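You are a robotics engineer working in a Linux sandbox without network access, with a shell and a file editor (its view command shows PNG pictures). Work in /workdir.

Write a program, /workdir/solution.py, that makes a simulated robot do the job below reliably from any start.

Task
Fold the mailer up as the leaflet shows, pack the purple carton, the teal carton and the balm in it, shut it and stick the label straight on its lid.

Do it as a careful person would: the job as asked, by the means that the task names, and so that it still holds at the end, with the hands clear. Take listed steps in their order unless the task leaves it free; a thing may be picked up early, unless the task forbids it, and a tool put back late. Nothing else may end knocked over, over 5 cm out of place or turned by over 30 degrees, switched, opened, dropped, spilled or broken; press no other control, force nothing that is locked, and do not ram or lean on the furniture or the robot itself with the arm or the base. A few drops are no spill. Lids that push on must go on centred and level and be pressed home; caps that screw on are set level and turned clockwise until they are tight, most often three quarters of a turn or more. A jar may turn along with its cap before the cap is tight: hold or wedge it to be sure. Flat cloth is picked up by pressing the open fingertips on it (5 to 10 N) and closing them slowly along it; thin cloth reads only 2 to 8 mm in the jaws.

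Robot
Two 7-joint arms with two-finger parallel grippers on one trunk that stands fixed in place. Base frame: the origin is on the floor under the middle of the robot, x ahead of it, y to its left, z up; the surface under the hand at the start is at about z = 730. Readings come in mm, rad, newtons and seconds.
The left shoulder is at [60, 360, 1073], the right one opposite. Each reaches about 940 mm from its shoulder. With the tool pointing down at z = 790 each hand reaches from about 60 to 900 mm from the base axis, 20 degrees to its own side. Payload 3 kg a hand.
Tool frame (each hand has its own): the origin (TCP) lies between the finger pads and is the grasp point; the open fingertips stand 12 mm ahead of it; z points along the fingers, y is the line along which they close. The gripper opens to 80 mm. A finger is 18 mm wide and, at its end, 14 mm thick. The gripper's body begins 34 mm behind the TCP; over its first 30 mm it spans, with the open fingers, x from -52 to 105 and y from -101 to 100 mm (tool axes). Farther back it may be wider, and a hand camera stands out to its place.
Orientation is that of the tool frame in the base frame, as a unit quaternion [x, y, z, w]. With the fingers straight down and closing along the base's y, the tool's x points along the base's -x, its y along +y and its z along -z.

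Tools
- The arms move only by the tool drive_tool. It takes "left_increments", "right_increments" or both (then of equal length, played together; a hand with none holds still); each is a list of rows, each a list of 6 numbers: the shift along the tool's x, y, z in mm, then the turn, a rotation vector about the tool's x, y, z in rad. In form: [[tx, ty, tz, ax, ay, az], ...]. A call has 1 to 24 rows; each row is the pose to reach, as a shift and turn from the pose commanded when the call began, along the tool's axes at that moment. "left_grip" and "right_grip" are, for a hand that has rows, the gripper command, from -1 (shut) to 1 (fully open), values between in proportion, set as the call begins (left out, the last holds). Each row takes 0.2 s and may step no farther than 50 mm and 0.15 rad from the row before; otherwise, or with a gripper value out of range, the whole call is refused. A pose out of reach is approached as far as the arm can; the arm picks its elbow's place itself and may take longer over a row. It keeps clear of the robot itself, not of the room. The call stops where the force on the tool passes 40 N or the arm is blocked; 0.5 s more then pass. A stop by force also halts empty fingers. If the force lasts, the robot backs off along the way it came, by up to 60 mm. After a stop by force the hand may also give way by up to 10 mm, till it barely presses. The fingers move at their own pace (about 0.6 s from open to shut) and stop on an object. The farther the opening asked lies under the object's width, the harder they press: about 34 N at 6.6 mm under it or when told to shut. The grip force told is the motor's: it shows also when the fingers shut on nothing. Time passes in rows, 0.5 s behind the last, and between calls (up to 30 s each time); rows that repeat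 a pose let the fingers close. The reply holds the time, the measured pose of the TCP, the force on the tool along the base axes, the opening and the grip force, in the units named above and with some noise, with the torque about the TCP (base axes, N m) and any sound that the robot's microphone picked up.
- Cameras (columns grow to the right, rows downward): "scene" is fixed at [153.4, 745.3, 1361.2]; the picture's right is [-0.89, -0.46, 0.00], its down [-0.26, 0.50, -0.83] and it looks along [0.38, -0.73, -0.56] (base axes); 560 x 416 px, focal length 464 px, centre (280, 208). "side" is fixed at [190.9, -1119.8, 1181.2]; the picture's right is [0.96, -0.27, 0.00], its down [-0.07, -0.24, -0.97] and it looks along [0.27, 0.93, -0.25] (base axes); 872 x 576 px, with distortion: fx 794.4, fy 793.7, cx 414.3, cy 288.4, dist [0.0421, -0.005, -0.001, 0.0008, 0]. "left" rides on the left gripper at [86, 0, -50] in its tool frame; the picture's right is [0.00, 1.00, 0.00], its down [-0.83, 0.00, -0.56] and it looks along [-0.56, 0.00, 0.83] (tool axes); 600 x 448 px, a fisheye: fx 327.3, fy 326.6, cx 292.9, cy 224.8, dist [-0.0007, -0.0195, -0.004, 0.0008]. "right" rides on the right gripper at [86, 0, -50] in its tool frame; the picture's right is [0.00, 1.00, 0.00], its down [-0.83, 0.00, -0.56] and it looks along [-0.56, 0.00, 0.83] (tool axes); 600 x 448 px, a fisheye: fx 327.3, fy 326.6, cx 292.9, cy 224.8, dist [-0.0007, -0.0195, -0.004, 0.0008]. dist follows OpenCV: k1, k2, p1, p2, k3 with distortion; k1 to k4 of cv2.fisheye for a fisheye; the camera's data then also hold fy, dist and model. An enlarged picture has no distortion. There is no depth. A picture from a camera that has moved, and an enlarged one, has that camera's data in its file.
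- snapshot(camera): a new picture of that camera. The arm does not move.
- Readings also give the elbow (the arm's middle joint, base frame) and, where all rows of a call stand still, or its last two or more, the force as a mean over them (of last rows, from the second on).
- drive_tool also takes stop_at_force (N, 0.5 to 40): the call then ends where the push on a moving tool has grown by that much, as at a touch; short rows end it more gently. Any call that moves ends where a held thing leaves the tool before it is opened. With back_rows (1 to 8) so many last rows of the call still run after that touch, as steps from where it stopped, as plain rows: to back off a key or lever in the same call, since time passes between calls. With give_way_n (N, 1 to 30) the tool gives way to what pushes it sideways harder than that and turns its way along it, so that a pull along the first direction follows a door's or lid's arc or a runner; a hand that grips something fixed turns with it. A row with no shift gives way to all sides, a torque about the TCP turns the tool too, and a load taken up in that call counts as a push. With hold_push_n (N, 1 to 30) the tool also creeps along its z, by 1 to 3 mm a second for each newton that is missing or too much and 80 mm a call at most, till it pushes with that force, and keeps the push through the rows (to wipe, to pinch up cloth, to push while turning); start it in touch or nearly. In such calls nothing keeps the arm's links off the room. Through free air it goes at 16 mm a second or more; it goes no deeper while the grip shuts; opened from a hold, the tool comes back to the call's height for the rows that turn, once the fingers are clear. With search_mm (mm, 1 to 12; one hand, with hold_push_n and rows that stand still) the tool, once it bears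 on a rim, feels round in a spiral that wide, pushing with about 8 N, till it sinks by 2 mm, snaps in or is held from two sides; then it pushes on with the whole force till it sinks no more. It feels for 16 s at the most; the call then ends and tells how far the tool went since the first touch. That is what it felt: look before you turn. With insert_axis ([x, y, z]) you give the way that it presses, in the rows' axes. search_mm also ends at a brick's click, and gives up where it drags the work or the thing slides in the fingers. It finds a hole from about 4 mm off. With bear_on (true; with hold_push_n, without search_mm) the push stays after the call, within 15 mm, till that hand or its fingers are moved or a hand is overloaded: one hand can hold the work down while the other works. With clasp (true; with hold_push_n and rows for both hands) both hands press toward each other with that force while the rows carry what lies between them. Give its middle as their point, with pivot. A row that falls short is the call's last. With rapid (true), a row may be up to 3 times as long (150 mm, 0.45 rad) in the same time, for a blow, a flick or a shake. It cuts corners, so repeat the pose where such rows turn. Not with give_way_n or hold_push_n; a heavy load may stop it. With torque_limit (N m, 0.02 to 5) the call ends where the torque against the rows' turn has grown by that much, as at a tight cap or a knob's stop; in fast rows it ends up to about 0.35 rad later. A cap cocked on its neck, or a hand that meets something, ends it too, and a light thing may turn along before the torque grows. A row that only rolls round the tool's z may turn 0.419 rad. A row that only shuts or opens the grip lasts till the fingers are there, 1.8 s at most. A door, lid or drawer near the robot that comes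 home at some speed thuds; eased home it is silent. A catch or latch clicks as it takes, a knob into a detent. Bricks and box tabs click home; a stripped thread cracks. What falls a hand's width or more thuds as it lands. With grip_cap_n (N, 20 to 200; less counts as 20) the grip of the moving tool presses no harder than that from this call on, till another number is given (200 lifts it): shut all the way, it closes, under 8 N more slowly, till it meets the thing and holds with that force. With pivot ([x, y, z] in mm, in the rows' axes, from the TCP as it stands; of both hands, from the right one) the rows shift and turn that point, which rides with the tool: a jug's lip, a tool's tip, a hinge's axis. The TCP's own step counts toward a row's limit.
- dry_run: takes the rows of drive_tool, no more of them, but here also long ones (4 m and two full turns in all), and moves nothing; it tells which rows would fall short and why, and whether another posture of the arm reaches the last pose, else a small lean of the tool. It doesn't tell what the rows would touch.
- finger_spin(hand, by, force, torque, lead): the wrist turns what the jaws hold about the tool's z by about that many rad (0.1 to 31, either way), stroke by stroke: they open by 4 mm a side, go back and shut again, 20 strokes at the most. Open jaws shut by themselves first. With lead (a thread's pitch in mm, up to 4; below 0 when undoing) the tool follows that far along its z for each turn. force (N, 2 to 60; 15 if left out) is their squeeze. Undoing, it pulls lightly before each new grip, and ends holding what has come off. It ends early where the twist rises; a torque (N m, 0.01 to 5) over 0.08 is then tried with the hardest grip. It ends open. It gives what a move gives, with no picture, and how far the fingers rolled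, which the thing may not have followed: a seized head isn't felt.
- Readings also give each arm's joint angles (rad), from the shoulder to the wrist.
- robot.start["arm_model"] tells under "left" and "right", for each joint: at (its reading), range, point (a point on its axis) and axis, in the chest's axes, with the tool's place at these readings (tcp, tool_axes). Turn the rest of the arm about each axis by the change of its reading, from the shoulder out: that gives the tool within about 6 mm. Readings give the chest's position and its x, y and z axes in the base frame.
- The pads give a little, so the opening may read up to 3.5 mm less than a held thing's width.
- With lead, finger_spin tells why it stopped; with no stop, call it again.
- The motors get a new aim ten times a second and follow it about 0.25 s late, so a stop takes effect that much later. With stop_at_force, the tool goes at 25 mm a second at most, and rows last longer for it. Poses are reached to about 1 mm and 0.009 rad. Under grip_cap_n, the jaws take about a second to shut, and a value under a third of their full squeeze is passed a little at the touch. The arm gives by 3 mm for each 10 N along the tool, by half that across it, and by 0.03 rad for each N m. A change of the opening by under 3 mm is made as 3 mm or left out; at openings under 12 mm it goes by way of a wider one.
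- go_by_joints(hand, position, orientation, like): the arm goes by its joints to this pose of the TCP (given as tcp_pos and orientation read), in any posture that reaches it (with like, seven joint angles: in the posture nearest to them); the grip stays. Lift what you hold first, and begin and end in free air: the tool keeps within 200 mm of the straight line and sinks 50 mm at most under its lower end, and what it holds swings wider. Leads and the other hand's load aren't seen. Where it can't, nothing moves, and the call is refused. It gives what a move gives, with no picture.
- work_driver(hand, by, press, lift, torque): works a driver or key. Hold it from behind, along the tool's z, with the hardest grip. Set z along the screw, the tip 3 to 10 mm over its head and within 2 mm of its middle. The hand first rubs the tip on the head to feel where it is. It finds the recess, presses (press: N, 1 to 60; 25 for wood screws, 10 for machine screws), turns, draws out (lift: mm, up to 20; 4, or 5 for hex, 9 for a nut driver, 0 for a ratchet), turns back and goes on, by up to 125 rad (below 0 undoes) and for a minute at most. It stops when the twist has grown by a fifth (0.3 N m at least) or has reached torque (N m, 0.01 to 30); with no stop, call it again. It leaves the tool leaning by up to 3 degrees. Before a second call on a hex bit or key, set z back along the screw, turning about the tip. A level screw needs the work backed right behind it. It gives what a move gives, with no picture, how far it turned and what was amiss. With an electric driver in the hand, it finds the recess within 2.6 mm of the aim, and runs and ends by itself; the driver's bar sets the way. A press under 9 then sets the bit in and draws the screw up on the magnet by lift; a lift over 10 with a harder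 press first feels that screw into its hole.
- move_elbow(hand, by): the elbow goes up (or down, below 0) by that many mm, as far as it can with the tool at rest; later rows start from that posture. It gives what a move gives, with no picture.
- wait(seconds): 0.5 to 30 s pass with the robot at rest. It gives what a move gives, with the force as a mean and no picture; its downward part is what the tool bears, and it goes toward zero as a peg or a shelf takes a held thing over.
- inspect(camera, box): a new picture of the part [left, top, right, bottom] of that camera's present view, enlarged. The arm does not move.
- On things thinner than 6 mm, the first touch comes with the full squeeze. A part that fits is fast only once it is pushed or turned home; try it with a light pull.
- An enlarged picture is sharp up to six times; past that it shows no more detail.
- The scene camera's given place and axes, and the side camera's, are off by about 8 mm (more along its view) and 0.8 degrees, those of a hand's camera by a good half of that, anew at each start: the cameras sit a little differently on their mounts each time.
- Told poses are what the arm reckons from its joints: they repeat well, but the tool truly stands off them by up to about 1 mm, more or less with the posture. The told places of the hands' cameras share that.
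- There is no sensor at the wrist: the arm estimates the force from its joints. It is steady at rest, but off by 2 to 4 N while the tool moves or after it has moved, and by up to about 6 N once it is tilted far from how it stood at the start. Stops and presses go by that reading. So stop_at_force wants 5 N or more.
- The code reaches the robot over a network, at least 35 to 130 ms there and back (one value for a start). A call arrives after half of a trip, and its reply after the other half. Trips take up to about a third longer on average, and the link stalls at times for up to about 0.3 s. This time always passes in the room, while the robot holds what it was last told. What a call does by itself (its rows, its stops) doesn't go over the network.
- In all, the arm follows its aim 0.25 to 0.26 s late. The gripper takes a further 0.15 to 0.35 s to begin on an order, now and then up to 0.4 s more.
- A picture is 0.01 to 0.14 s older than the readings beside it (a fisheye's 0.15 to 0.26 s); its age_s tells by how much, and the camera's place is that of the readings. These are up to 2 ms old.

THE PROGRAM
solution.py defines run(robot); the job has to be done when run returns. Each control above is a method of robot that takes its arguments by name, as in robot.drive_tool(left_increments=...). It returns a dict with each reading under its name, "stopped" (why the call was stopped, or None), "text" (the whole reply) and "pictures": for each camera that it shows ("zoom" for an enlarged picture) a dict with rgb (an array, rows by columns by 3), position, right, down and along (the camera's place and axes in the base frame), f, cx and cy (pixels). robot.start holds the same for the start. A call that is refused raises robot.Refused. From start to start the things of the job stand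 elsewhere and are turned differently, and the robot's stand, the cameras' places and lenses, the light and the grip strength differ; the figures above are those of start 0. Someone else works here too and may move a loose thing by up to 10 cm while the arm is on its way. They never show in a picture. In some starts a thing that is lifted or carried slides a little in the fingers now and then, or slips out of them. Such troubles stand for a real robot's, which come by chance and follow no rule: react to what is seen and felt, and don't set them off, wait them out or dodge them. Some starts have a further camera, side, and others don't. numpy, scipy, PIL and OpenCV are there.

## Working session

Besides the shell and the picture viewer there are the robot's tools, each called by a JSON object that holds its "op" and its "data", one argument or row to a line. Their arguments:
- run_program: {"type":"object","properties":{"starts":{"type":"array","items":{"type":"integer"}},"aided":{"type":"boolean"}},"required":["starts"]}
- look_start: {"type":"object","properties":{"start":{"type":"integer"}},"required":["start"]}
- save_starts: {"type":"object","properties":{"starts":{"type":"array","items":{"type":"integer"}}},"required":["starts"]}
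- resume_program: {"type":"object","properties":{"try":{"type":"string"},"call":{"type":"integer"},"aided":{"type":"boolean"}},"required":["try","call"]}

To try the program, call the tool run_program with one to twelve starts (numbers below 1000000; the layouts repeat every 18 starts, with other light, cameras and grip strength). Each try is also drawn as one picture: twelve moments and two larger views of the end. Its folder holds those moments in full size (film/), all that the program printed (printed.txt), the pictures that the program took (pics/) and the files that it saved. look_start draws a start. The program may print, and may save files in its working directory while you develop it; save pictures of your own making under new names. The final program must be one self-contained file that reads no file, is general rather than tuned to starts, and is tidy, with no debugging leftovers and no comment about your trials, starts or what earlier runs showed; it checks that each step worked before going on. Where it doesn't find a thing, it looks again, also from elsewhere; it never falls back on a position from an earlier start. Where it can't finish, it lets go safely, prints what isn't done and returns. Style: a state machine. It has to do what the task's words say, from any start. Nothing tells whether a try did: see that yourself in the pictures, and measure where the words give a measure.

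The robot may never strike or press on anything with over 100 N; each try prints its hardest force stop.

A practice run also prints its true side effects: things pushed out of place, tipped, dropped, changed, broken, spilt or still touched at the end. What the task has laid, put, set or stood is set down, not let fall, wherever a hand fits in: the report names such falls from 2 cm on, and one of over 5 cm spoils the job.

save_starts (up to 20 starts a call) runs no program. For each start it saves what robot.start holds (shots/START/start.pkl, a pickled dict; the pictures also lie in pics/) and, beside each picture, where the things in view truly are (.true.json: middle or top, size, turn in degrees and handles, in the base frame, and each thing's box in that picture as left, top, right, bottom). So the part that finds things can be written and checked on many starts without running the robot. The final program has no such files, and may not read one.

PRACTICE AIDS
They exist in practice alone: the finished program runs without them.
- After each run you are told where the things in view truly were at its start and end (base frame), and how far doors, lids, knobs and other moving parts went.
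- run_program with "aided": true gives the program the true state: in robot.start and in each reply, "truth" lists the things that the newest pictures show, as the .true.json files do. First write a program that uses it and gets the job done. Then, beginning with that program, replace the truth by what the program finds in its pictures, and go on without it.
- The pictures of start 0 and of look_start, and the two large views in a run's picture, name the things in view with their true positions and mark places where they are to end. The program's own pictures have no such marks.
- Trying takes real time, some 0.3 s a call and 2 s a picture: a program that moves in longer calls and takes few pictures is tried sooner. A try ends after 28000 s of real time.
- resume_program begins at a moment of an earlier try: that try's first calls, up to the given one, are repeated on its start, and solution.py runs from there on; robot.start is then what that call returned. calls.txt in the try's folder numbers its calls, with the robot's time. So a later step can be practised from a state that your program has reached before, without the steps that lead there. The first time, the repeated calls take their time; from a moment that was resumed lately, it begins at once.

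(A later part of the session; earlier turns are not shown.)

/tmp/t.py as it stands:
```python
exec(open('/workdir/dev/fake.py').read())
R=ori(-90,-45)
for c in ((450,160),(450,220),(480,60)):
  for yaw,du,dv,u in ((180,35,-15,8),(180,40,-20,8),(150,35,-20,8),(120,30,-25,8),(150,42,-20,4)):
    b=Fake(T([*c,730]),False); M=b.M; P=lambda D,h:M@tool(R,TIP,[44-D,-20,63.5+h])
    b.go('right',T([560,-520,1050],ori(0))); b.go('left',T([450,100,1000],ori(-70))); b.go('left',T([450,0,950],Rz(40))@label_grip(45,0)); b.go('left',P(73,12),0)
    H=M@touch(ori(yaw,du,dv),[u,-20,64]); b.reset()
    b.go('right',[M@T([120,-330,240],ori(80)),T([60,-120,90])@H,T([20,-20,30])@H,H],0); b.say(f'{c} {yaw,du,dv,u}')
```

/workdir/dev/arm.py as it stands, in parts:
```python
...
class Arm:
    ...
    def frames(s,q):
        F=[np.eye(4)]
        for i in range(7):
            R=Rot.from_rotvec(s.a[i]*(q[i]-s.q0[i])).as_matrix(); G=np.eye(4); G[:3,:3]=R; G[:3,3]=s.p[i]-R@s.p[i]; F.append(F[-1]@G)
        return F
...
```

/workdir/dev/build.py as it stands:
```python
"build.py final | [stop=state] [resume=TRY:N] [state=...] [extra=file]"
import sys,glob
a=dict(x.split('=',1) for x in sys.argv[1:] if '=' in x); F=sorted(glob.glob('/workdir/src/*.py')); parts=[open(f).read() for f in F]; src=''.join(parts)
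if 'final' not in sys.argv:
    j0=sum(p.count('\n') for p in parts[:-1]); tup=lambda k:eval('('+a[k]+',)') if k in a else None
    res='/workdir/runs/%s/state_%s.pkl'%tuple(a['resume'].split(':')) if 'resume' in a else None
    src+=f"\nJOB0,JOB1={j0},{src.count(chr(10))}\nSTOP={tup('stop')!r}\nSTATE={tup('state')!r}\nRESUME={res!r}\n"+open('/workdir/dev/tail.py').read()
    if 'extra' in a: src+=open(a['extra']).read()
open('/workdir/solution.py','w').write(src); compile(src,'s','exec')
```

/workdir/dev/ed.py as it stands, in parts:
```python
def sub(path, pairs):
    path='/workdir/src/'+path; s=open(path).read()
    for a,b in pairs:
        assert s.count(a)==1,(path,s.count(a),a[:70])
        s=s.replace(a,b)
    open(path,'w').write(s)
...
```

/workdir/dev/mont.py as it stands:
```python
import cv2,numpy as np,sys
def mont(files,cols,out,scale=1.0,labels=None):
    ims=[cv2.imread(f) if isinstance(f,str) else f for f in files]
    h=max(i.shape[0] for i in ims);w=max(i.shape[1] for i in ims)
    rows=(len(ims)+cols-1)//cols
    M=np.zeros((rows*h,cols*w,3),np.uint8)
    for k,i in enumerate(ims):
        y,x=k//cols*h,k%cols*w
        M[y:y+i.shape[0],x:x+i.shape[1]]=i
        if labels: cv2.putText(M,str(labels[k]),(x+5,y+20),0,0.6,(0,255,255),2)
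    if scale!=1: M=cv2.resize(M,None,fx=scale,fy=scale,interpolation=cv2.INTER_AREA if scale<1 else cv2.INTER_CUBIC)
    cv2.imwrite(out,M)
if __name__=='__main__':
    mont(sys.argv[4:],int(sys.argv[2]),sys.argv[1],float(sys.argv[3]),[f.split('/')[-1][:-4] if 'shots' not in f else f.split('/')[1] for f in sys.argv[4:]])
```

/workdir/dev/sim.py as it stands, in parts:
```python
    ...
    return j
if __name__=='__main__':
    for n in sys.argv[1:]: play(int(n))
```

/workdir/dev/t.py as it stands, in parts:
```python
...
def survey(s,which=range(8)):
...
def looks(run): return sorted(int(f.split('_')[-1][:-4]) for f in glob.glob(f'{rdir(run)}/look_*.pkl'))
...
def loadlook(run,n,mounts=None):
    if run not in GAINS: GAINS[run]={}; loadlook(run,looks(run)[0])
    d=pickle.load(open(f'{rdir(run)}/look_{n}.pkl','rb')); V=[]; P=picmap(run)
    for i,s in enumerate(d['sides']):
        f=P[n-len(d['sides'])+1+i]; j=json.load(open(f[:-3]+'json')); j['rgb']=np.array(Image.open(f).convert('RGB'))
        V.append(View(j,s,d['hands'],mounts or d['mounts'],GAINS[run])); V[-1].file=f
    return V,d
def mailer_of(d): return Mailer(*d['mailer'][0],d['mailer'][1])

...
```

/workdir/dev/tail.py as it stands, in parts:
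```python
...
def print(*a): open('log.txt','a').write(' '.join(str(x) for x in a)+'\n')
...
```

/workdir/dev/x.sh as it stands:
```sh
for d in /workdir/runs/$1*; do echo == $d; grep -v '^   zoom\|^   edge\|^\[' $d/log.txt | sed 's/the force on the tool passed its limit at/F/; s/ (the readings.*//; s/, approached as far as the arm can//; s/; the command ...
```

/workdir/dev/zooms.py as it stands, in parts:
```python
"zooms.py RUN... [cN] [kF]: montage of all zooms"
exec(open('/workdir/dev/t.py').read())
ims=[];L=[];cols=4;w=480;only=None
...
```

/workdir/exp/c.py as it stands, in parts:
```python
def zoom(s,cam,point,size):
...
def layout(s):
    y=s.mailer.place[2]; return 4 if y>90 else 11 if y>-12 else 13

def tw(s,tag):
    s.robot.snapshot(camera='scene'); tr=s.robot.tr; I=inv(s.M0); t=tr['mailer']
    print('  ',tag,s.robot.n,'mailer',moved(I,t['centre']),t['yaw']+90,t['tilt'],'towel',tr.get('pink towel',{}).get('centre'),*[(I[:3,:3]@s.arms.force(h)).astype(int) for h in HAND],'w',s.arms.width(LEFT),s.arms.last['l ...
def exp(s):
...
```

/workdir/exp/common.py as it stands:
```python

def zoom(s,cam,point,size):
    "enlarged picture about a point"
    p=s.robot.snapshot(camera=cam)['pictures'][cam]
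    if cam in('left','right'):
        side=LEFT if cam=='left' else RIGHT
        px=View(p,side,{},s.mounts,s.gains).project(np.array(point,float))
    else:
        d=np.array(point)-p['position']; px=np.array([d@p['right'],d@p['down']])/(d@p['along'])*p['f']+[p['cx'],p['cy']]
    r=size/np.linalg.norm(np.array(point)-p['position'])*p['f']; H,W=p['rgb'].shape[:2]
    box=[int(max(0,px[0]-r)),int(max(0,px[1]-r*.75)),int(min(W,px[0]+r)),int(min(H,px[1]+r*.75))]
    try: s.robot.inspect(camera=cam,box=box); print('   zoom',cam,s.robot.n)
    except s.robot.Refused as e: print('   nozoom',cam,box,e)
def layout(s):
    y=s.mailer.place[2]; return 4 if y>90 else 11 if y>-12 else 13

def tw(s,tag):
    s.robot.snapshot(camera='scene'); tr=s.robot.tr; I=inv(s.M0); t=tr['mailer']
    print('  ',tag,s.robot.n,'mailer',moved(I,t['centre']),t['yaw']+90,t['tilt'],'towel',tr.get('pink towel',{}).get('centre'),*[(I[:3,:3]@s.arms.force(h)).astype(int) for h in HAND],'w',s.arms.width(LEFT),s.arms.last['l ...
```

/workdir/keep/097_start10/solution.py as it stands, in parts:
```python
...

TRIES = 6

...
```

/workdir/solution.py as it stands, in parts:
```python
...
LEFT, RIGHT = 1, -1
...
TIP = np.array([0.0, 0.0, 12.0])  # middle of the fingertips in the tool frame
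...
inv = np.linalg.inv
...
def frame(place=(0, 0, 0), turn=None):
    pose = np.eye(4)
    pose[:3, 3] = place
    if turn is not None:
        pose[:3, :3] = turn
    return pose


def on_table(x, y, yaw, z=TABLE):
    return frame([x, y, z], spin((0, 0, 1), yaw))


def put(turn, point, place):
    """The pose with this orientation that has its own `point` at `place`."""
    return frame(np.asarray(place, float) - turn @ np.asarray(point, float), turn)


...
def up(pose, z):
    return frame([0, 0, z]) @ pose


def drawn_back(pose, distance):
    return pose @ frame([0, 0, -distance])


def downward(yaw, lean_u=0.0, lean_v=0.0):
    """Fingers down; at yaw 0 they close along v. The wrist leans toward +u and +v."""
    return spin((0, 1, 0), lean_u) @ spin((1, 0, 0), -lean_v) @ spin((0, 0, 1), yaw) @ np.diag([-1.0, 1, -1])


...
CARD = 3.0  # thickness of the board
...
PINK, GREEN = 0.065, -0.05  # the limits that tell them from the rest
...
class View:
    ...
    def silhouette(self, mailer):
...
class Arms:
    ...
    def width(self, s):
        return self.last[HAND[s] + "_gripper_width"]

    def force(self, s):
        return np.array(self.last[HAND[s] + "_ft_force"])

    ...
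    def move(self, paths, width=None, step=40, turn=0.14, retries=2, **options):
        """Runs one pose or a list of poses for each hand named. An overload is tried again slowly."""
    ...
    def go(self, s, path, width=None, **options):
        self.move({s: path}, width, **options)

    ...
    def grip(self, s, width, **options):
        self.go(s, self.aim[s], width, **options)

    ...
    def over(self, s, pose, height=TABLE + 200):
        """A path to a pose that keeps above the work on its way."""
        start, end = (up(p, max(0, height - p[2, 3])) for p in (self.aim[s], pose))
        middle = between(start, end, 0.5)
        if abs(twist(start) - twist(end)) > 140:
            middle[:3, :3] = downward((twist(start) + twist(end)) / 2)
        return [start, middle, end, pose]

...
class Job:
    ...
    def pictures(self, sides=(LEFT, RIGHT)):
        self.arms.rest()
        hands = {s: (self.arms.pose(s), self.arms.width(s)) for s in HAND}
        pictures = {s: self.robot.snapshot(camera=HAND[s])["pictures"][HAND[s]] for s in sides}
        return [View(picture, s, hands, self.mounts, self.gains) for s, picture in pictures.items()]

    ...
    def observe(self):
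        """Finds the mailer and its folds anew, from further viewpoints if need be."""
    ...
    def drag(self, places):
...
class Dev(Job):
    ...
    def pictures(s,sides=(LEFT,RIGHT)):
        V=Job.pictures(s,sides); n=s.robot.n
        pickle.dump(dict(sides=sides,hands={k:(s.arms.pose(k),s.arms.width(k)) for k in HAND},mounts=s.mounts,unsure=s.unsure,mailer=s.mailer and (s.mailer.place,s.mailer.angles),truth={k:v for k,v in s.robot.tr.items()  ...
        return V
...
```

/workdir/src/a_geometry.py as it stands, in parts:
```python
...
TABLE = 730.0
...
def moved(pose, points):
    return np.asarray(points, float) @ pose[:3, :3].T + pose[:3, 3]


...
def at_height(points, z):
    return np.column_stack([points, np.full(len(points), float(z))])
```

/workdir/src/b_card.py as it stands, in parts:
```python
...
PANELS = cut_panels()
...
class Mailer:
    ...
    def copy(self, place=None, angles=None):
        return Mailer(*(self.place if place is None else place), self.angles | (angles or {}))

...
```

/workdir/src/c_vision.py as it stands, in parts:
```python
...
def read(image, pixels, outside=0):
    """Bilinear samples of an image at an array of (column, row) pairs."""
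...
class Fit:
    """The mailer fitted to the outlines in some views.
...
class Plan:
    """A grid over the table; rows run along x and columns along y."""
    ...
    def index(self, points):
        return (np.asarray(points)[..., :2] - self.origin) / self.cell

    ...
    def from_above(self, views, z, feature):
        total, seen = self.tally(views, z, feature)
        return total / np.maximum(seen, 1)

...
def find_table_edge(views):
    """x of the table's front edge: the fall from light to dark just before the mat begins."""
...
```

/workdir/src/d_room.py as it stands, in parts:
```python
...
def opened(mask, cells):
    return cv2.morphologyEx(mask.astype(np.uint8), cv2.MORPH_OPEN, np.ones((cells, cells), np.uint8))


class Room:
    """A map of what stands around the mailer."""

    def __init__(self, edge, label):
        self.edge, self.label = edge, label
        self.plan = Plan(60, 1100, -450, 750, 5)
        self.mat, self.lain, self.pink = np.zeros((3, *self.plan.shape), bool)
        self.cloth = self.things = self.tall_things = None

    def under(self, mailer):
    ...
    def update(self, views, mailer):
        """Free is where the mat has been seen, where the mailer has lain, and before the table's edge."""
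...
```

```bash
cd /workdir; grep -n "class Plan" -A62 src/c_vision.py; sed -n 1,132p src/a_geometry.py | grep -v '^$' | sed -n 12,120p
```

```text
257:class Plan:
258-    """A grid over the table; rows run along x and columns along y."""
259-
260-    def __init__(self, x0, x1, y0, y1, cell):
261-        self.origin, self.cell = np.array([x0, y0], float), cell
262-        self.points = np.stack(np.meshgrid(np.arange(x0, x1, cell), np.arange(y0, y1, cell), indexing="ij"), -1)
263-        self.shape = self.points.shape[:2]
264-
265-    def index(self, points):
266-        return (np.asarray(points)[..., :2] - self.origin) / self.cell
267-
268-    def level(self, z):
269-        return np.dstack([self.points, np.full(self.shape, z)])
270-
271-    def paint(self, polygons):
272-        mask = np.zeros(self.shape, np.uint8)
273-        for polygon in polygons:
274-            cv2.fillPoly(mask, [np.round(self.index(polygon)[:, ::-1] * 8).astype(np.int32)], 1, shift=3)
275-        return mask
276-
277-    def tally(self, views, z, feature):
278-        """The sum of a feature over the views that see each cell at height z, and their number."""
279-        total, seen = np.zeros(self.shape, np.float32), np.zeros(self.shape, np.float32)
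280-        for view in views:
281-            pixels = view.project(self.level(z))
282-            visible = view.sees(pixels)
283-            total += read(feature(view).astype(np.float32), pixels) * visible
284-            seen += visible
285-        return total, seen
286-
287-    def from_above(self, views, z, feature):
288-        total, seen = self.tally(views, z, feature)
289-        return total / np.maximum(seen, 1)
290-
291-    def stamp(self, polygons, yaw):
292-        """Polygons turned by yaw, as a kernel with their origin in its middle."""
293-        reach = self.cell * (max(np.linalg.norm(p, axis=1).max() for p in polygons) // self.cell + 2)
294-        around = Plan(-reach, reach + 1, -reach, reach + 1, self.cell)
295-        return around.paint([np.array(p) @ spin((0, 0, 1), yaw)[:2, :2].T for p in polygons]).astype(np.float32)
296-
297-    def sweep(self, image, kernel, outside=0):
298-        """The sum of an image under a kernel, for the kernel's middle on each cell."""
299-        return cv2.filter2D(image - outside, -1, kernel, borderType=cv2.BORDER_CONSTANT) + outside * kernel.sum()
300-
301-    def best_place(self, image, parts, score, yaws):
302-        """Score and (x, y, yaw) of the best place for a pattern; `score` gets each part's mean."""
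303-        best = (-np.inf,)
304-        for yaw in yaws:
305-            kernels = [self.stamp(part, yaw) for part in parts]
306-            scores = score(*(self.sweep(image, k / k.sum()) for k in kernels))
307-            cell = np.unravel_index(scores.argmax(), self.shape)
308-            best = max(best, (scores[cell], *self.points[cell], yaw))
309-        return best[0], np.array(best[1:], float)
310-
311-
312-def find_blank(views):
313-    """A rough place of the flat blank, by sliding its shape over the pink seen from above."""
314-    plan = Plan(100, 1000, -400, 750, 5)
315-    pink = plan.from_above(views, TABLE + CARD, lambda view: np.where(view.chroma > PINK, 1, -1))
316-    shape = [panel.outline for panel in PANELS.values()]
317-    wider = [np.array(p) + 20 * heading(a) for p in shape for a in range(0, 360, 45)]
318-    _, place = plan.best_place(pink, [shape, wider], lambda card, both: card - 0.66 * both, range(-180, 180, 4))
319-    return Mailer(*place)
# ---------------------------------------------------------------------------------- geometry
TABLE = 730.0
LEFT, RIGHT = 1, -1
HAND = {LEFT: "left", RIGHT: "right"}
TIP = np.array([0.0, 0.0, 12.0])  # middle of the fingertips in the tool frame
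FINGER = 13.2  # thickness of a fingertip
inv = np.linalg.inv
def sin(a):
    return math.sin(math.radians(a))
def cos(a):
    return math.cos(math.radians(a))
def wrap(a):
    return (a + 180) % 360 - 180
def heading(a):
    return np.array([cos(a), sin(a)])
def spin(axis, a):
    """Rotation matrix of a degrees about a unit axis."""
    return cv2.Rodrigues(math.radians(a) * np.array(axis, float))[0]
def frame(place=(0, 0, 0), turn=None):
    pose = np.eye(4)
    pose[:3, 3] = place
    if turn is not None:
        pose[:3, :3] = turn
    return pose
def on_table(x, y, yaw, z=TABLE):
    return frame([x, y, z], spin((0, 0, 1), yaw))
def put(turn, point, place):
    """The pose with this orientation that has its own `point` at `place`."""
    return frame(np.asarray(place, float) - turn @ np.asarray(point, float), turn)
def about(axis, point, a):
    return put(spin(axis, a), point, point)
def up(pose, z):
    return frame([0, 0, z]) @ pose
def drawn_back(pose, distance):
    return pose @ frame([0, 0, -distance])
def downward(yaw, lean_u=0.0, lean_v=0.0):
    """Fingers down; at yaw 0 they close along v. The wrist leans toward +u and +v."""
    return spin((0, 1, 0), lean_u) @ spin((1, 0, 0), -lean_v) @ spin((0, 0, 1), yaw) @ np.diag([-1.0, 1, -1])
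def twist(pose):
    """The yaw of a hand, within the range that the wrists can turn through."""
    return (math.degrees(math.atan2(-pose[0, 1], pose[1, 1])) + 135) % 360 - 135
def moved(pose, points):
    return np.asarray(points, float) @ pose[:3, :3].T + pose[:3, 3]
def rotvec(turn):
    return Rotation.from_matrix(turn).as_rotvec()
def apart(a, b):
    """Distance and angle (rad) between two poses."""
    return np.linalg.norm(a[:3, 3] - b[:3, 3]), np.linalg.norm(rotvec(a[:3, :3].T @ b[:3, :3]))
def between(a, b, t):
    turn = cv2.Rodrigues(rotvec(a[:3, :3].T @ b[:3, :3]) * t)[0]
    return frame(a[:3, 3] + (b[:3, 3] - a[:3, 3]) * t, a[:3, :3] @ turn)
def rectangle(u0, u1, v0, v1):
    return [(u0, v0), (u1, v0), (u1, v1), (u0, v1)]
def along_outline(polygon, step):
    """Points along a polygon's sides, and the outward normal at each."""
    polygon = np.array(polygon, float)
    if cv2.contourArea(polygon.astype(np.float32), oriented=True) < 0:
        polygon = polygon[::-1]
    points, normals = [], []
    for a, b in zip(polygon, np.roll(polygon, -1, 0)):
        length = np.linalg.norm(b - a)
        n = max(1, round(length / step))
        points += [a + (b - a) * (i + 0.5) / n for i in range(n)]
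        normals += [np.array([b[1] - a[1], a[0] - b[0]]) / length] * n
    return np.array(points), np.array(normals)
def inside_outline(polygon, step, margin=0.0):
    """A grid of points that lie at least `margin` inside a polygon."""
    polygon = np.array(polygon, np.float32)
    low, high = polygon.min(0), polygon.max(0)
    axes = [np.linspace(a, b, 2 * max(1, round((b - a) / step)) + 1)[1::2] for a, b in zip(low, high)]
    return np.array([(u, v) for u in axes[0] for v in axes[1]
                     if cv2.pointPolygonTest(polygon, (float(u), float(v)), True) >= margin]).reshape(-1, 2)
def at_height(points, z):
    return np.column_stack([points, np.full(len(points), float(z))])
```

```bash
cd /workdir; cat > dev/cl.py <<'E'
exec(open('/workdir/dev/t.py').read())
def mosaic(V,m,room,tr=None,extra=()):
    P=Plan(200,850,100,750,1.5); im=np.dstack([P.from_above(V,TABLE+5,lambda v:v.rgb[...,c]) for c in(2,1,0)]).clip(0,255).astype(np.uint8)
    px=lambda p:tuple(int(x) for x in P.index(p)[::-1])
    fr=m.frames()
    for n,p in PANELS.items(): cv2.polylines(im,[np.array([px(q) for q in moved(fr[n],at_height(p.outline,0))])],True,(255,255,0),1)
    for c in cv2.findContours(room.cloth,cv2.RETR_EXTERNAL,cv2.CHAIN_APPROX_SIMPLE)[0]:
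        cv2.polylines(im,[np.array([px(room.plan.points[j,i]) for i,j in c[:,0]])],True,(0,255,255),1)
    if room.cloth.any(): cv2.circle(im,px(room.plan.points[room.cloth>0].mean(0)),4,(0,255,255),-1)
    if tr: cv2.circle(im,px(tr['centre']),4,(255,0,0),-1)
    for p in extra: cv2.circle(im,px(p),3,(0,255,0),-1)
    return im[::-1,::-1].copy()
if __name__=='__main__':
    ims=[]
    for run,later in(('080_start4',140),('080_start11',83),('089_start13',31),('097_start10',60)):
        L=looks(run); d=loadlook(run,L[4])[1]; V=sum([loadlook(run,n,d['mounts'])[0] for n in L[:4]],[]); m=mailer_of(d)
        tr={}; [tr.update(loadlook(run,n)[1]['truth']) for n in L[:4]]
        R=Room(find_table_edge(V),np.array([350,-200,0.])); R.update(V,m); t=tr.get('pink towel')
        print(run,R.plan.points[R.cloth>0].mean(0),t and t['centre'],R.edge); ims.append(mosaic(V,m,R,t))
        n=max(x for x in L if x<=later); V,d=loadlook(run,n); m=Fit(V,mailer_of(d)).mailer; R=Room(R.edge,R.label); R.update(V,m); t=d['truth'].get('pink towel')
        print(' ',n,R.plan.points[R.cloth>0].mean(0),t and t['centre']); ims.append(mosaic(V,m,R,t))
    cv2.imwrite('/workdir/v/a.png',np.vstack([np.hstack(ims[0::2]),np.hstack(ims[1::2])]))
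E
python dev/cl.py
```

```text
080_start4 [543.6 543.5] [511.0, 536.0, 754.0] 247.34737555544876
  140 [631.8 422.5] None
080_start11 [542.1 495.5] [509.0, 485.0, 753.0] 246.0045132513794
  83 [515.6 402.7] [482.0, 432.0, 746.0]
089_start13 [581.6 537.4] [558.0, 535.0, 753.0] 297.2451625327692
  30 [588.3 480.1] None
097_start10 [579.  589.3] [558.0, 584.0, 753.0] 296.1791581170755
  48 [nan nan] None/workdir/dev/cl.py:21: RuntimeWarning: Mean of empty slice.
  print(' ',n,R.plan.points[R.cloth>0].mean(0),t and t['centre']); ims.append(mosaic(V,m,R,t))
numpy/_core/_methods.py:136: RuntimeWarning: invalid value encountered in divide
  ret = um.true_divide(
```

View /workdir/v/a.png

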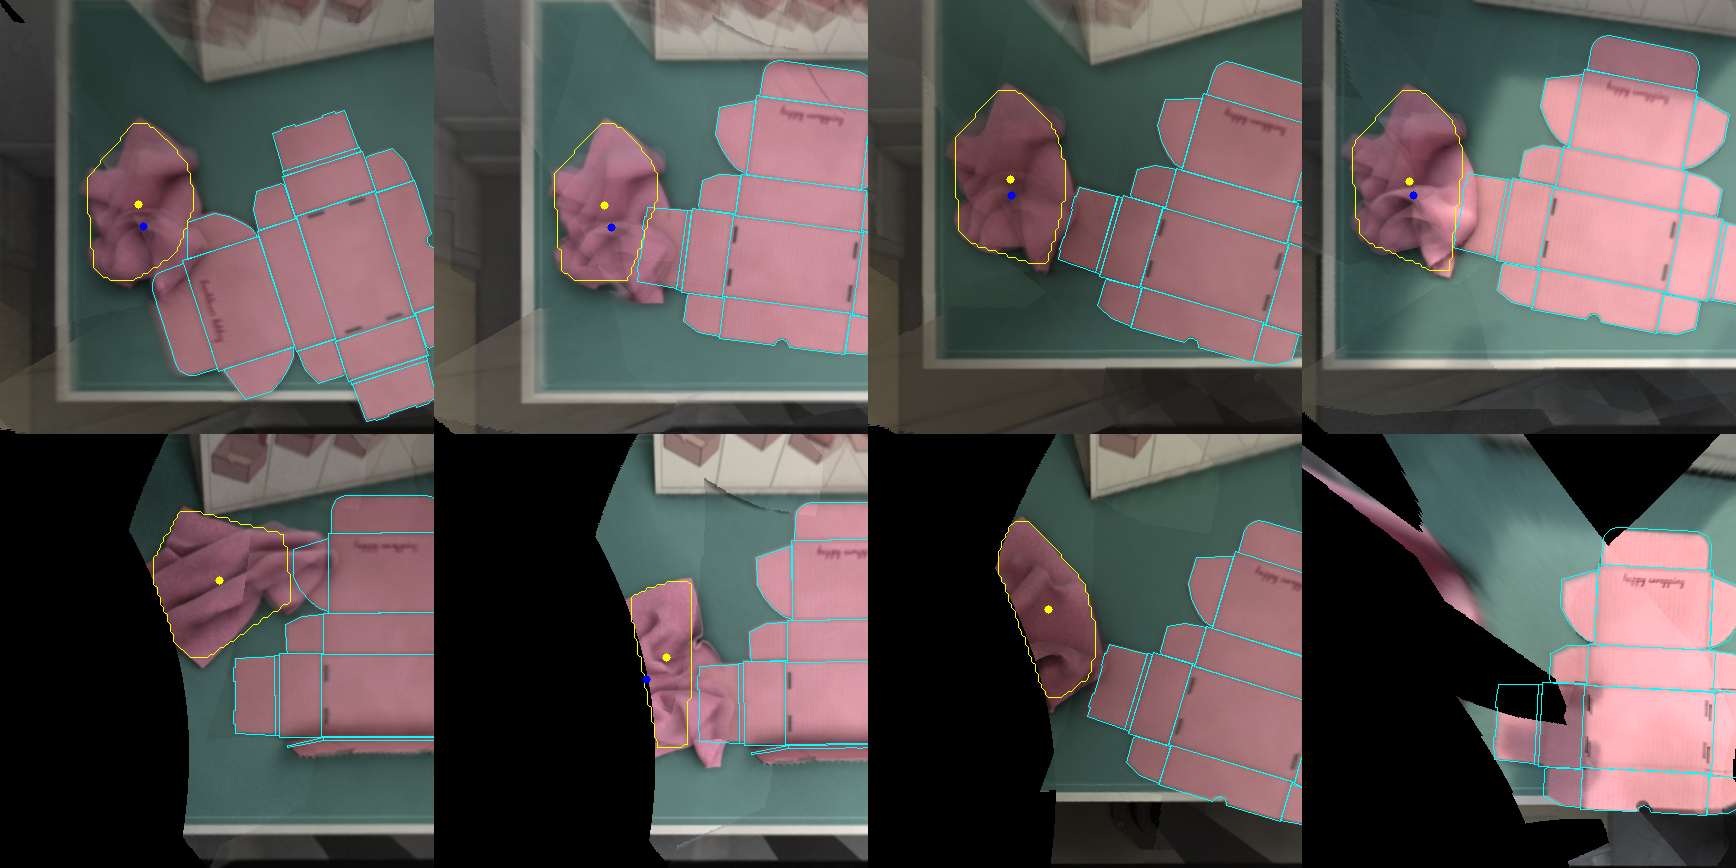

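```bash
cd /workdir; sh dev/x.sh 098_start4 170; sh dev/x.sh 101_start4 170; sh dev/x.sh 101_start13 170; head -22 runs/089_start4/log.txt | cut -c1-170; head -20 runs/080_start4/log.txt | cut -c1-150; ls exp; ls runs/101_start4/pics | head -30
```

```text
== /workdir/runs/098_start4
   up 32 [-3.2 -1.2 2] yaw 106 tilt 0 lo=0.2 lt=-0 li=None [-1  1  0] [0 0 1] 24.6
   up 39 [0.9 1.7 9] yaw 108 tilt 3 lo=0.2 lt=-0 li=None [-1  0 -1] [0 0 1] 25.1
   up 46 [-2 5.8 29] yaw 108 tilt 9 lo=0.2 lt=-0 li=None [-1  0 -1] [0 0 1] 24.8
   shake 49 [-2.6 7 22] yaw 108 tilt 7 lo=0.2 lt=-0 li=None [-2  0  2] [-1  0  1] 25.1
   shake 52 [-2.6 7 22] yaw 109 tilt 7 lo=0.2 lt=-0 li=None [-1  0  0] [0 1 0] 24.8
   towel [] [[525, 523, 766]]
END [58 45s/208]
== /workdir/runs/101_start4
   start 17 mailer [2.1 -0.9 2] 108 0 towel [511, 536, 754] [0 0 0] [0 1 0] w 80 [0.12, 0.12, 0] 22
   ! 22  0 stopped in row 1 (right hand): F 43 N
   pinched 26 mailer [-1.4 1.3 1] 104 0 towel [520, 535, 750] [ 0 -2 17] [-2  1 10] w 10.4 [0.03, 0.35, 0.09] 84
   ! 27  0 stopped in row 5 (right hand): F 40 N
   ! 29  0 stopped in row 7 (right hand): F 40 N
   shot 31
exp: the arm was stopped: stopped in row 7 (right hand): F 40 N
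Not done: exp, and the steps after it.
   towel [] [[516, 536, 751]]
END [37 40s/175]
== /workdir/runs/101_start13
   start 17 mailer [-1 0.5 2] -16 0 towel [558, 535, 753] [-3  0  0] [0 0 1] w 80.1 [-0.05, -0.37, -0.1] 22
   pinched 24 mailer [-1 0.5 1] -16 0 towel [567, 530, 751] [0 0 5] [-1 -1 10] w 6.4 [0.11, 0.01, -0.09] 60
   twist -10 26 mailer [0.5 6.1 1] -17 0 towel [558, 526, 750] [-2 -2  7] [0 1 9] w 6.4 [-0.18, -0.08, -0.36] 99
   twist 85 28 mailer [10.9 13.3 1] -15 0 towel [539, 508, 752] [-3  6  8] [-1  0  9] w 6.2 [-0.06, -0.14, -0.52] 137
   twist 175 32 mailer [10.9 13.3 1] -15 0 towel [522, 473, 751] [-2  2 11] [-1  0 10] w 6.2 [-0.14, 0.11, -0.42] 182
   lift 39 mailer [10.9 13.3 2] -15 0 towel [523, 468, 762] [-4 -1  1] [-1  0  0] w 6.2 [0.03, -0.47, -0.23] 221
   carried 43 mailer [10.9 13.3 2] -15 0 towel [544, 514, 758] [ 0  0 -1] [-1  0  0] w 6.2 [0, 0.09, -0.19] 244
   unwound 48 mailer [10.9 13.3 2] -15 0 towel [533, 542, 755] [ 0  1 -1] [-1  0  0] w 5 [-0.16, -0.01, 0.12] 311
   left 52 mailer [10.9 13.3 2] -15 0 towel [533, 542, 755] [-1  0  1] [-1  0  0] w 59.6 [-0.13, -0.03, -0.03] 332
   towel [] [[533, 542, 755]]
END [56 55s/334]
[0 0s/0] survey
   edge 247.2 label [395.4 -142.2 -22.2] blank [451.8 217.8 107.9] [452.0, 220.0, 732.0] 108.0 [-1.2 -0.2 2.8 0.2 0.3 0.4] [2.5 0.4 -2.3 0.1 0.4 0.5]
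[16 14s/30] free_blank
   see 29 [432.8 109.9 108.8] s0.90 d0.3 err[-0.2 -2.1 -0.2]
   cloth 30 1 [504.0, 492.0, 746.0]
[30 32s/116] pull_off_cloth
   ! 41 pull_off_cloth 224 stopped in row 17 (right hand): the force on the tool passed its limit at 40 N (the readings are from after the stop); the commanded pose is no
   see 52 [468.0 179.3 108.6] s0.95 d0.3 err[-0.0 -1.7 -0.4] TILT1
   cloth 53 1 [504.0, 492.0, 746.0]
[53 78s/489] free_blank
   see 66 [448.7 104.4 109.2] s0.92 d0.3 err[-0.3 -1.6 0.2]
   cloth 67 2 [524.0, 499.0, 744.0]
[67 93s/531] pull_off_cloth
   see 86 [445.7 116.8 111.5] s1.00 d0.3 err[-0.3 -1.2 0.5]
   cloth 87 0 [524.0, 499.0, 744.0]
[87 132s/754] free_blank
[87 132s/754] slide_to_edge
   see 99 [427.2 126.3 91.4] s0.98 d0.3 err[-0.8 -1.7 0.4]
   see 113 [419.5 136.7 75.8] s0.96 d0.3 err[-0.5 -1.3 -0.2]
   ! 120 drag 254 stopped in row 3 (left hand): the force on the tool passed its limit at 64 N (the readings are from after the stop); the commanded pose is now the measu
   see 128 [403.5 151.3 57.6] s0.95 d0.3 err[-0.5 -0.7 -0.4]
   see 142 [386.5 165.2 36.5] s0.97 d0.3 err[-0.5 -0.8 0.5]
[0 0s/0] survey
   edge 247.4 label [395.5 -142.2 -22.2] blank [451.9 217.8 107.9] [452.0, 220.0, 732.0] 108.0 [-1.0 0.2 2.6 0.3 0.2 0.4] [2.8 0.9 -2.5 0.2 0.4 0.5]
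[16 14s/20] free_blank
   ! 22 free_blank 199 stopped in row 14 (left hand): the force on the tool changed by as much as was asked; the commanded pose now lies on the row's 
   see 29 [447.7 183.2 110.5] s0.97 d0.3 err[-0.3 -1.8 0.5]
[29 37s/113] slide_to_edge
   ! 36 drag 233 stopped in row 14 (left hand): the force on the tool passed its limit at 40 N (the readings are from after the stop); the commanded p
   see 43 [437.8 138.5 89.9] s0.90 d0.3 err[-0.2 -1.5 -0.1]
   see 56 [427.4 143.9 74.3] s0.88 d0.3 err[-0.6 -1.1 0.3]
   see 68 [407.5 154.8 55.9] s0.85 d0.3 err[-0.5 -1.2 -0.1]
   see 84 [393.2 170.6 33.9] s0.87 d0.3 err[0.2 -1.4 -0.1]
   see 96 [358.2 178.0 8.2] s0.91 d0.3 err[0.2 -2.0 0.2]
   see 108 [354.9 179.7 2.3] s0.93 d0.3 err[-0.1 -1.3 0.3]
[108 148s/408] fold_front
   see 127 [354.5 180.1 2.9] s0.93 d0.3 err[-0.5 -1.9 -0.1] F=86
[127 180s/458] make_room lid fold_wings
   see 140 [458.7 170.4 0.1] s0.90 d0.3 err[-0.3 -1.6 0.1]
[140 196s/491] fold_wings
   see 152 [458.2 175.3 0.3] s0.88 d0.3 err[-0.8 -1.7 0.3]
   shot 154
a.py
b.py
c.py
common.py
000_left.json
000_left.png
000_right.json
000_right.png
000_scene.json
000_scene.png
000_side.json
000_side.png
003_left.json
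003_left.png
004_right.json
004_right.png
008_left.json
008_left.png
009_right.json
009_right.png
012_left.json
012_left.png
013_right.json
013_right.png
017_left.json
017_left.png
018_right.json
018_right.png
019_scene.json
019_scene.png
030_scene.json
030_scene.png
034_scene.json
034_scene.png
```

```bash
cd /workdir; for r in 083_start11 084_start4 085_start11 086_start11 087_start11 088_start11 098_start13 100_start11; do echo == $r; grep -o '^[0-9]* [0-9]* .*L\[[^]]*\] F\[[^]]*\] w[0-9.]*\( R\[[^]]*\] F\[[^]]*\]\)\?' runs/$r/moves.txt | awk '{ if (match($0,/ w[0-9.]+/)) { w=substr($0,RSTART+2,RLENGTH-2)+0; if (w<20) print } }' | sed 's/ [a-z_]* [0-9]* / /' | head -8 | cut -c1-70 | tr '\n' '|'; echo; done; sed -n 1,50p src/b_card.py
```

```text
== 083_start11

== 084_start4

== 085_start11

== 086_start11
27 30  L[13 210 15] F[-3 2 16] w7.6|31 32  L[15 211 16] F[-2 0 9] w7.6|33 34  L[19 219 15] F[-5 -5 14] w7.6|34 35  L[23 227 17] F[-2 2 7] w7.6|36 38  L[25 231 16] F[-3 -7 10] w7.6|37 40  L[43 263 17] F[0 0 2] w7.2|59 64  L[-1 196 11] F[-2 0 6] w3.6|63 67  L[8 228 14] F[-2 -1 3] w3.2|
== 087_start11
37 44  L[45 245 10] F[-4 2 17] w7.6|38 45  L[46 245 13] F[-1 1 3] w4.7|43 53  L[51 271 14] F[-5 -10 6] w4.3|46 57  L[57 294 14] F[0 1 4] w4.3|48 60  L[57 301 12] F[-2 -3 6] w4.3|49 60  L[57 302 13] F[-2 -4 5] w4.3|52 64  L[62 320 13] F[0 -2 4] w4.3|54 67  L[63 325 13] F[-1 -4 4] w4.3|
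== 088_start11
37 44  L[51 267 9] F[-5 1 17] w4.0|38 45  L[50 267 13] F[0 2 3] w3.2|43 52  L[52 275 12] F[-2 -2 5] w2.9|44 55  L[54 283 12] F[-1 -1 4] w2.5|45 58  L[55 292 11] F[-2 -3 6] w2.5|46 62  L[57 299 11] F[0 -1 4] w2.5|47 65  L[59 308 11] F[-2 -3 4] w2.5|48 68  L[61 316 11] F[0 -1 3] w2.5|
== 098_start13
25 30  L[21 251 9] F[-6 0 11] w6.7|26 31  L[20 250 30] F[-1 0 0] w6.7|33 35  L[20 240 60] F[-1 -1 0] w6.7|40 38  L[20 226 110] F[-3 3 -2] w6.7|47 42  L[20 226 96] F[0 1 3] w6.7|50 46  L[20 226 95] F[-1 2 0] w6.7|
== 100_start11
3 58  L[28 249 16] F[-2 2 6] w5.4|5 60  L[29 257 15] F[-2 -4 4] w5.4|7 62  L[30 267 15] F[-2 -5 4] w5.4|11 65  L[31 275 15] F[-1 -9 5] w5.4|13 66  L[32 280 15] F[-1 -2 2] w5.4|

# ------------------------------------------------------------------------- the mailer's model

CARD = 3.0  # thickness of the board
HALF_DEPTH, HALF_WIDTH = 61.5, 98.4  # the base's hinges
EAR_HINGE, WING_HINGE, LID_HINGE, TUCK_HINGE = 95.0, 87.0, 124.0, 244.0
FRONT, BACK = -1, 1
WALL = {FRONT: "front", BACK: "back"}


class Panel:
    """A stiff piece of the blank, drawn flat, with the crease that joins it to its parent."""

    def __init__(self, parent, hinge, axis, outline):
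        self.parent, self.outline = parent, outline
        self.hinge, self.axis = np.array([*hinge, CARD / 2]), np.array([*axis, 0.0])
        self.rim, self.outward = along_outline(outline, 7)
        self.face = inside_outline(outline, 16, 3)


def cut_panels():
    notch = [(-124, 11), (-116.5, 7.5), (-113.5, 0), (-116.5, -7.5), (-124, -11)]
    tuck_side = [(244, 82.5), (278, 82), (287, 80), (294, 74.5), (298.5, 67.5), (300.5, 59)]
    ear = [(64, 95), (122, 95), (119.5, 126.5), (106.5, 151.3), (67.5, 151.3), (64, 148)]
    wing = [(126, 87), (131, 101), (142, 115), (158, 129), (177.5, 140), (219, 140), (236.5, 87)]
    inner = [(59, 168), (56.5, 227.5), (42.5, 227.5), (41.5, 230), (22.5, 230), (21.5, 227.5)]
    panels = {
        "base": Panel(None, (0, 0), (0, 0), rectangle(-HALF_DEPTH, HALF_DEPTH, -HALF_WIDTH, HALF_WIDTH)),
        "front": Panel("base", (-HALF_DEPTH, 0), (0, 1), rectangle(-124, -HALF_DEPTH, -95, 95) + notch),
        "back": Panel("base", (HALF_DEPTH, 0), (0, -1), rectangle(HALF_DEPTH, LID_HINGE, -95, 95)),
        "lid": Panel("back", (LID_HINGE, 0), (0, -1), rectangle(LID_HINGE, TUCK_HINGE, -87, 87)),
        "tuck": Panel("lid", (TUCK_HINGE, 0), (0, -1), tuck_side + [(u, -v) for u, v in tuck_side[::-1]]),
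    }
    for s in (LEFT, RIGHT):
        def flap(parent, hinge, outline):
            return Panel(parent, (0, s * hinge), (s, 0), [(u, s * v) for u, v in outline])

        for end in (FRONT, BACK):
            panels["ear", s, end] = flap(WALL[end], EAR_HINGE, [(end * u, v) for u, v in ear])
        panels["wing", s] = flap("lid", WING_HINGE, wing)
        panels["outer", s] = flap("base", HALF_WIDTH, rectangle(-63, 63, HALF_WIDTH, 161))
        panels["top", s] = flap(("outer", s), 161, rectangle(-60, 60, 161, 168))
        panels["inner", s] = flap(("top", s), 168, inner + [(-u, v) for u, v in inner[::-1]])
    return panels


PANELS = cut_panels()


def lineage(name):grep: runs/084_start4/moves.txt: No such file or directory
```

```bash
cd /workdir; cp -r src bak/src_104; cat > /tmp/e.py <<'E'
exec(open('/workdir/dev/ed.py').read())
sub('d_room.py',[('''class Room:
''','''class Cloth:
    """A cloth of the board's colour beside the flat blank: its middle, and where it meets the blank's rim."""

    def __init__(self, view, blank):
        plan, card = Plan(150, 900, -150, 750, 4), view.silhouette(blank)

        def patch(height):
            pink = plan.from_above([view], TABLE + height, lambda _: (view.chroma > 2 * PINK) * (1 - card))
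            _, labels, stats, _ = cv2.connectedComponentsWithStats(opened(pink > 0.5, 3))
            return (labels == 1 + np.argmax([*stats[1:, cv2.CC_STAT_AREA], 0])).astype(np.uint8)

        thickness = cv2.distanceTransform(patch(20), cv2.DIST_L2, 5)
        self.found = thickness.max() * plan.cell > 30
        self.middle = (plan.points * thickness[..., None]).sum((0, 1)) / max(thickness.sum(), 1)
        rim = np.vstack([panel.rim for panel in PANELS.values()])
        outward = np.vstack([panel.outward for panel in PANELS.values()])
        beyond = [moved(blank.pose, at_height(rim + distance * outward, 0)) for distance in (0, 7, 14)]
        on_cloth = read(patch(CARD).astype(np.float32), plan.index(beyond[1:])[..., ::-1]).min(0) > 0.5
        self.touches = beyond[0][on_cloth, :2]

    @property
    def contact(self):
        return min(self.touches, key=lambda point: np.linalg.norm(self.touches - point, axis=1).sum())


class Room:
''')])
E
python /tmp/e.py; cat exp/common.py - > exp/c.py <<'E'
def lookc(s,home):
    A=s.arms; A.go(LEFT,A.over(LEFT,frame([*(home-(40,90)),TABLE+330],downward(0,10))),80)
    c=Cloth(*s.pictures([LEFT]),s.mailer); I=inv(s.mailer.pose)
    print('  cloth',s.robot.n,c.found,c.middle,s.robot.tr.get('pink towel',{}).get('centre'),len(c.touches),len(c.touches) and moved(I,[*c.contact,0])[:2]); return c
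def exp(s):
    s.survey(); A=s.arms; home=s.room.plan.points[s.room.cloth>0].mean(0); c=lookc(s,home); home0=c.middle
    b=home0-c.contact; b/=np.linalg.norm(b)
    s.drag([s.mailer.place-[0,60,0]]); s.observe(); c=lookc(s,home); M=s.M0=s.mailer.pose
    if not len(c.touches): return
    k=c.contact; bearing=math.degrees(math.atan2(*(k-moved(M,[40,0,0])[:2])[::-1])); bearing={4:55}.get(layout(s),s.mailer.place[2]+90)
    B=on_table(*k,bearing-90)
    def left(out,z,lean=15): return B@put(downward(-90,0,lean),TIP,[0,out,z])
    hold=B@put(downward(90,0,-28),[9,0,12],[0,-47,CARD])
    A.move({LEFT:A.over(LEFT,left(25,90)),RIGHT:A.over(RIGHT,drawn_back(hold,120))},{LEFT:80,RIGHT:30}); zoom(s,'left',[*k,TABLE],70); zoom(s,'right',[*k,TABLE],70)
    A.go(LEFT,left(20,7),step=8); A.grip(LEFT,0); A.go(LEFT,left(24,16)); tw(s,'pinched')
    A.go(RIGHT,drawn_back(hold,20),step=15); A.go(RIGHT,up(hold,-2),step=4); tw(s,'held'); zoom(s,'right',[*k,TABLE],70)
    for out,z in((20,40),(14,60),(10,80),(10,100),(10,120),(10,140),(10,170)):
        A.go(LEFT,left(out+z*.3-10,z),step=6,retries=0); f=A.force(LEFT); print('  z',z,f,A.force(RIGHT),A.width(LEFT))
        if np.linalg.norm(f)>24: break
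    zoom(s,'right',[*k,TABLE+20],80); tw(s,'lifted'); zoom(s,'scene',[*k,TABLE+40],130)
Dev.exp=exp
E
python dev/build.py state="'exp'" extra=exp/c.py; sed -i 's/^TRIES = 6/TRIES = 1/' solution.py; python - <<'E'
exec(open('/workdir/dev/t.py').read())
for run in('080_start4','080_start11','089_start13','097_start10'):
    L=looks(run); d=loadlook(run,L[4])[1]; V,d0=loadlook(run,L[0],d['mounts']); m=mailer_of(d); t=time.time(); c=Cloth(V[0],m)
    print(run,c.found,c.middle,d0['truth'].get('pink towel',{}).get('centre'),len(c.touches),len(c.touches) and moved(inv(m.pose),[*c.contact,0]),time.time()-t)
print(downward(90,0,-28)@[9,0,0])
E
```

```text
080_start4 True [521.1 527.4] None 20 [ 231.  -103.6 -730. ] 0.012288570404052734
080_start11 True [520.1 482.9] None 29 [  -3.6  227.5 -730. ] 0.011217594146728516
089_start13 True [554.2 519.3] None 17 [   3.6  227.5 -730. ] 0.010325193405151367
097_start10 True [541.7 578.2] None 21 [  -3.6  227.5 -730. ] 0.009552001953125
[-0.  -7.9 -4.2]
```

```bash
cd /workdir; sed -i 's/downward(90,0,-28)/downward(90,0,-22)/; s/lean=15/lean=17/; s/left(20,7)/left(26,8)/; s/left(24,16)/left(32,16)/; s/((20,40),(14,60)/((28,40),(20,60)/; s/for out,z in((28,40),(20,60),(10,80)/for out,z in((28,40),(20,60),(14,80)/' exp/c.py; python dev/build.py state="'exp'" extra=exp/c.py; sed -i 's/^TRIES = 6/TRIES = 1/' solution.py; tail -14 solution.py | cut -c1-150
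```

```text
    s.drag([s.mailer.place-[0,60,0]]); s.observe(); c=lookc(s,home); M=s.M0=s.mailer.pose
    if not len(c.touches): return
    k=c.contact; bearing=math.degrees(math.atan2(*(k-moved(M,[40,0,0])[:2])[::-1])); bearing={4:55}.get(layout(s),s.mailer.place[2]+90)
    B=on_table(*k,bearing-90)
    def left(out,z,lean=17): return B@put(downward(-90,0,lean),TIP,[0,out,z])
    hold=B@put(downward(90,0,-22),[9,0,12],[0,-47,CARD])
    A.move({LEFT:A.over(LEFT,left(25,90)),RIGHT:A.over(RIGHT,drawn_back(hold,120))},{LEFT:80,RIGHT:30}); zoom(s,'left',[*k,TABLE],70); zoom(s,'right',
    A.go(LEFT,left(26,8),step=8); A.grip(LEFT,0); A.go(LEFT,left(32,16)); tw(s,'pinched')
    A.go(RIGHT,drawn_back(hold,20),step=15); A.go(RIGHT,up(hold,-2),step=4); tw(s,'held'); zoom(s,'right',[*k,TABLE],70)
    for out,z in((28,40),(20,60),(14,80),(10,100),(10,120),(10,140),(10,170)):
        A.go(LEFT,left(out+z*.3-10,z),step=6,retries=0); f=A.force(LEFT); print('  z',z,f,A.force(RIGHT),A.width(LEFT))
        if np.linalg.norm(f)>24: break
    zoom(s,'right',[*k,TABLE+20],80); tw(s,'lifted'); zoom(s,'scene',[*k,TABLE+40],130)
Dev.exp=exp
```

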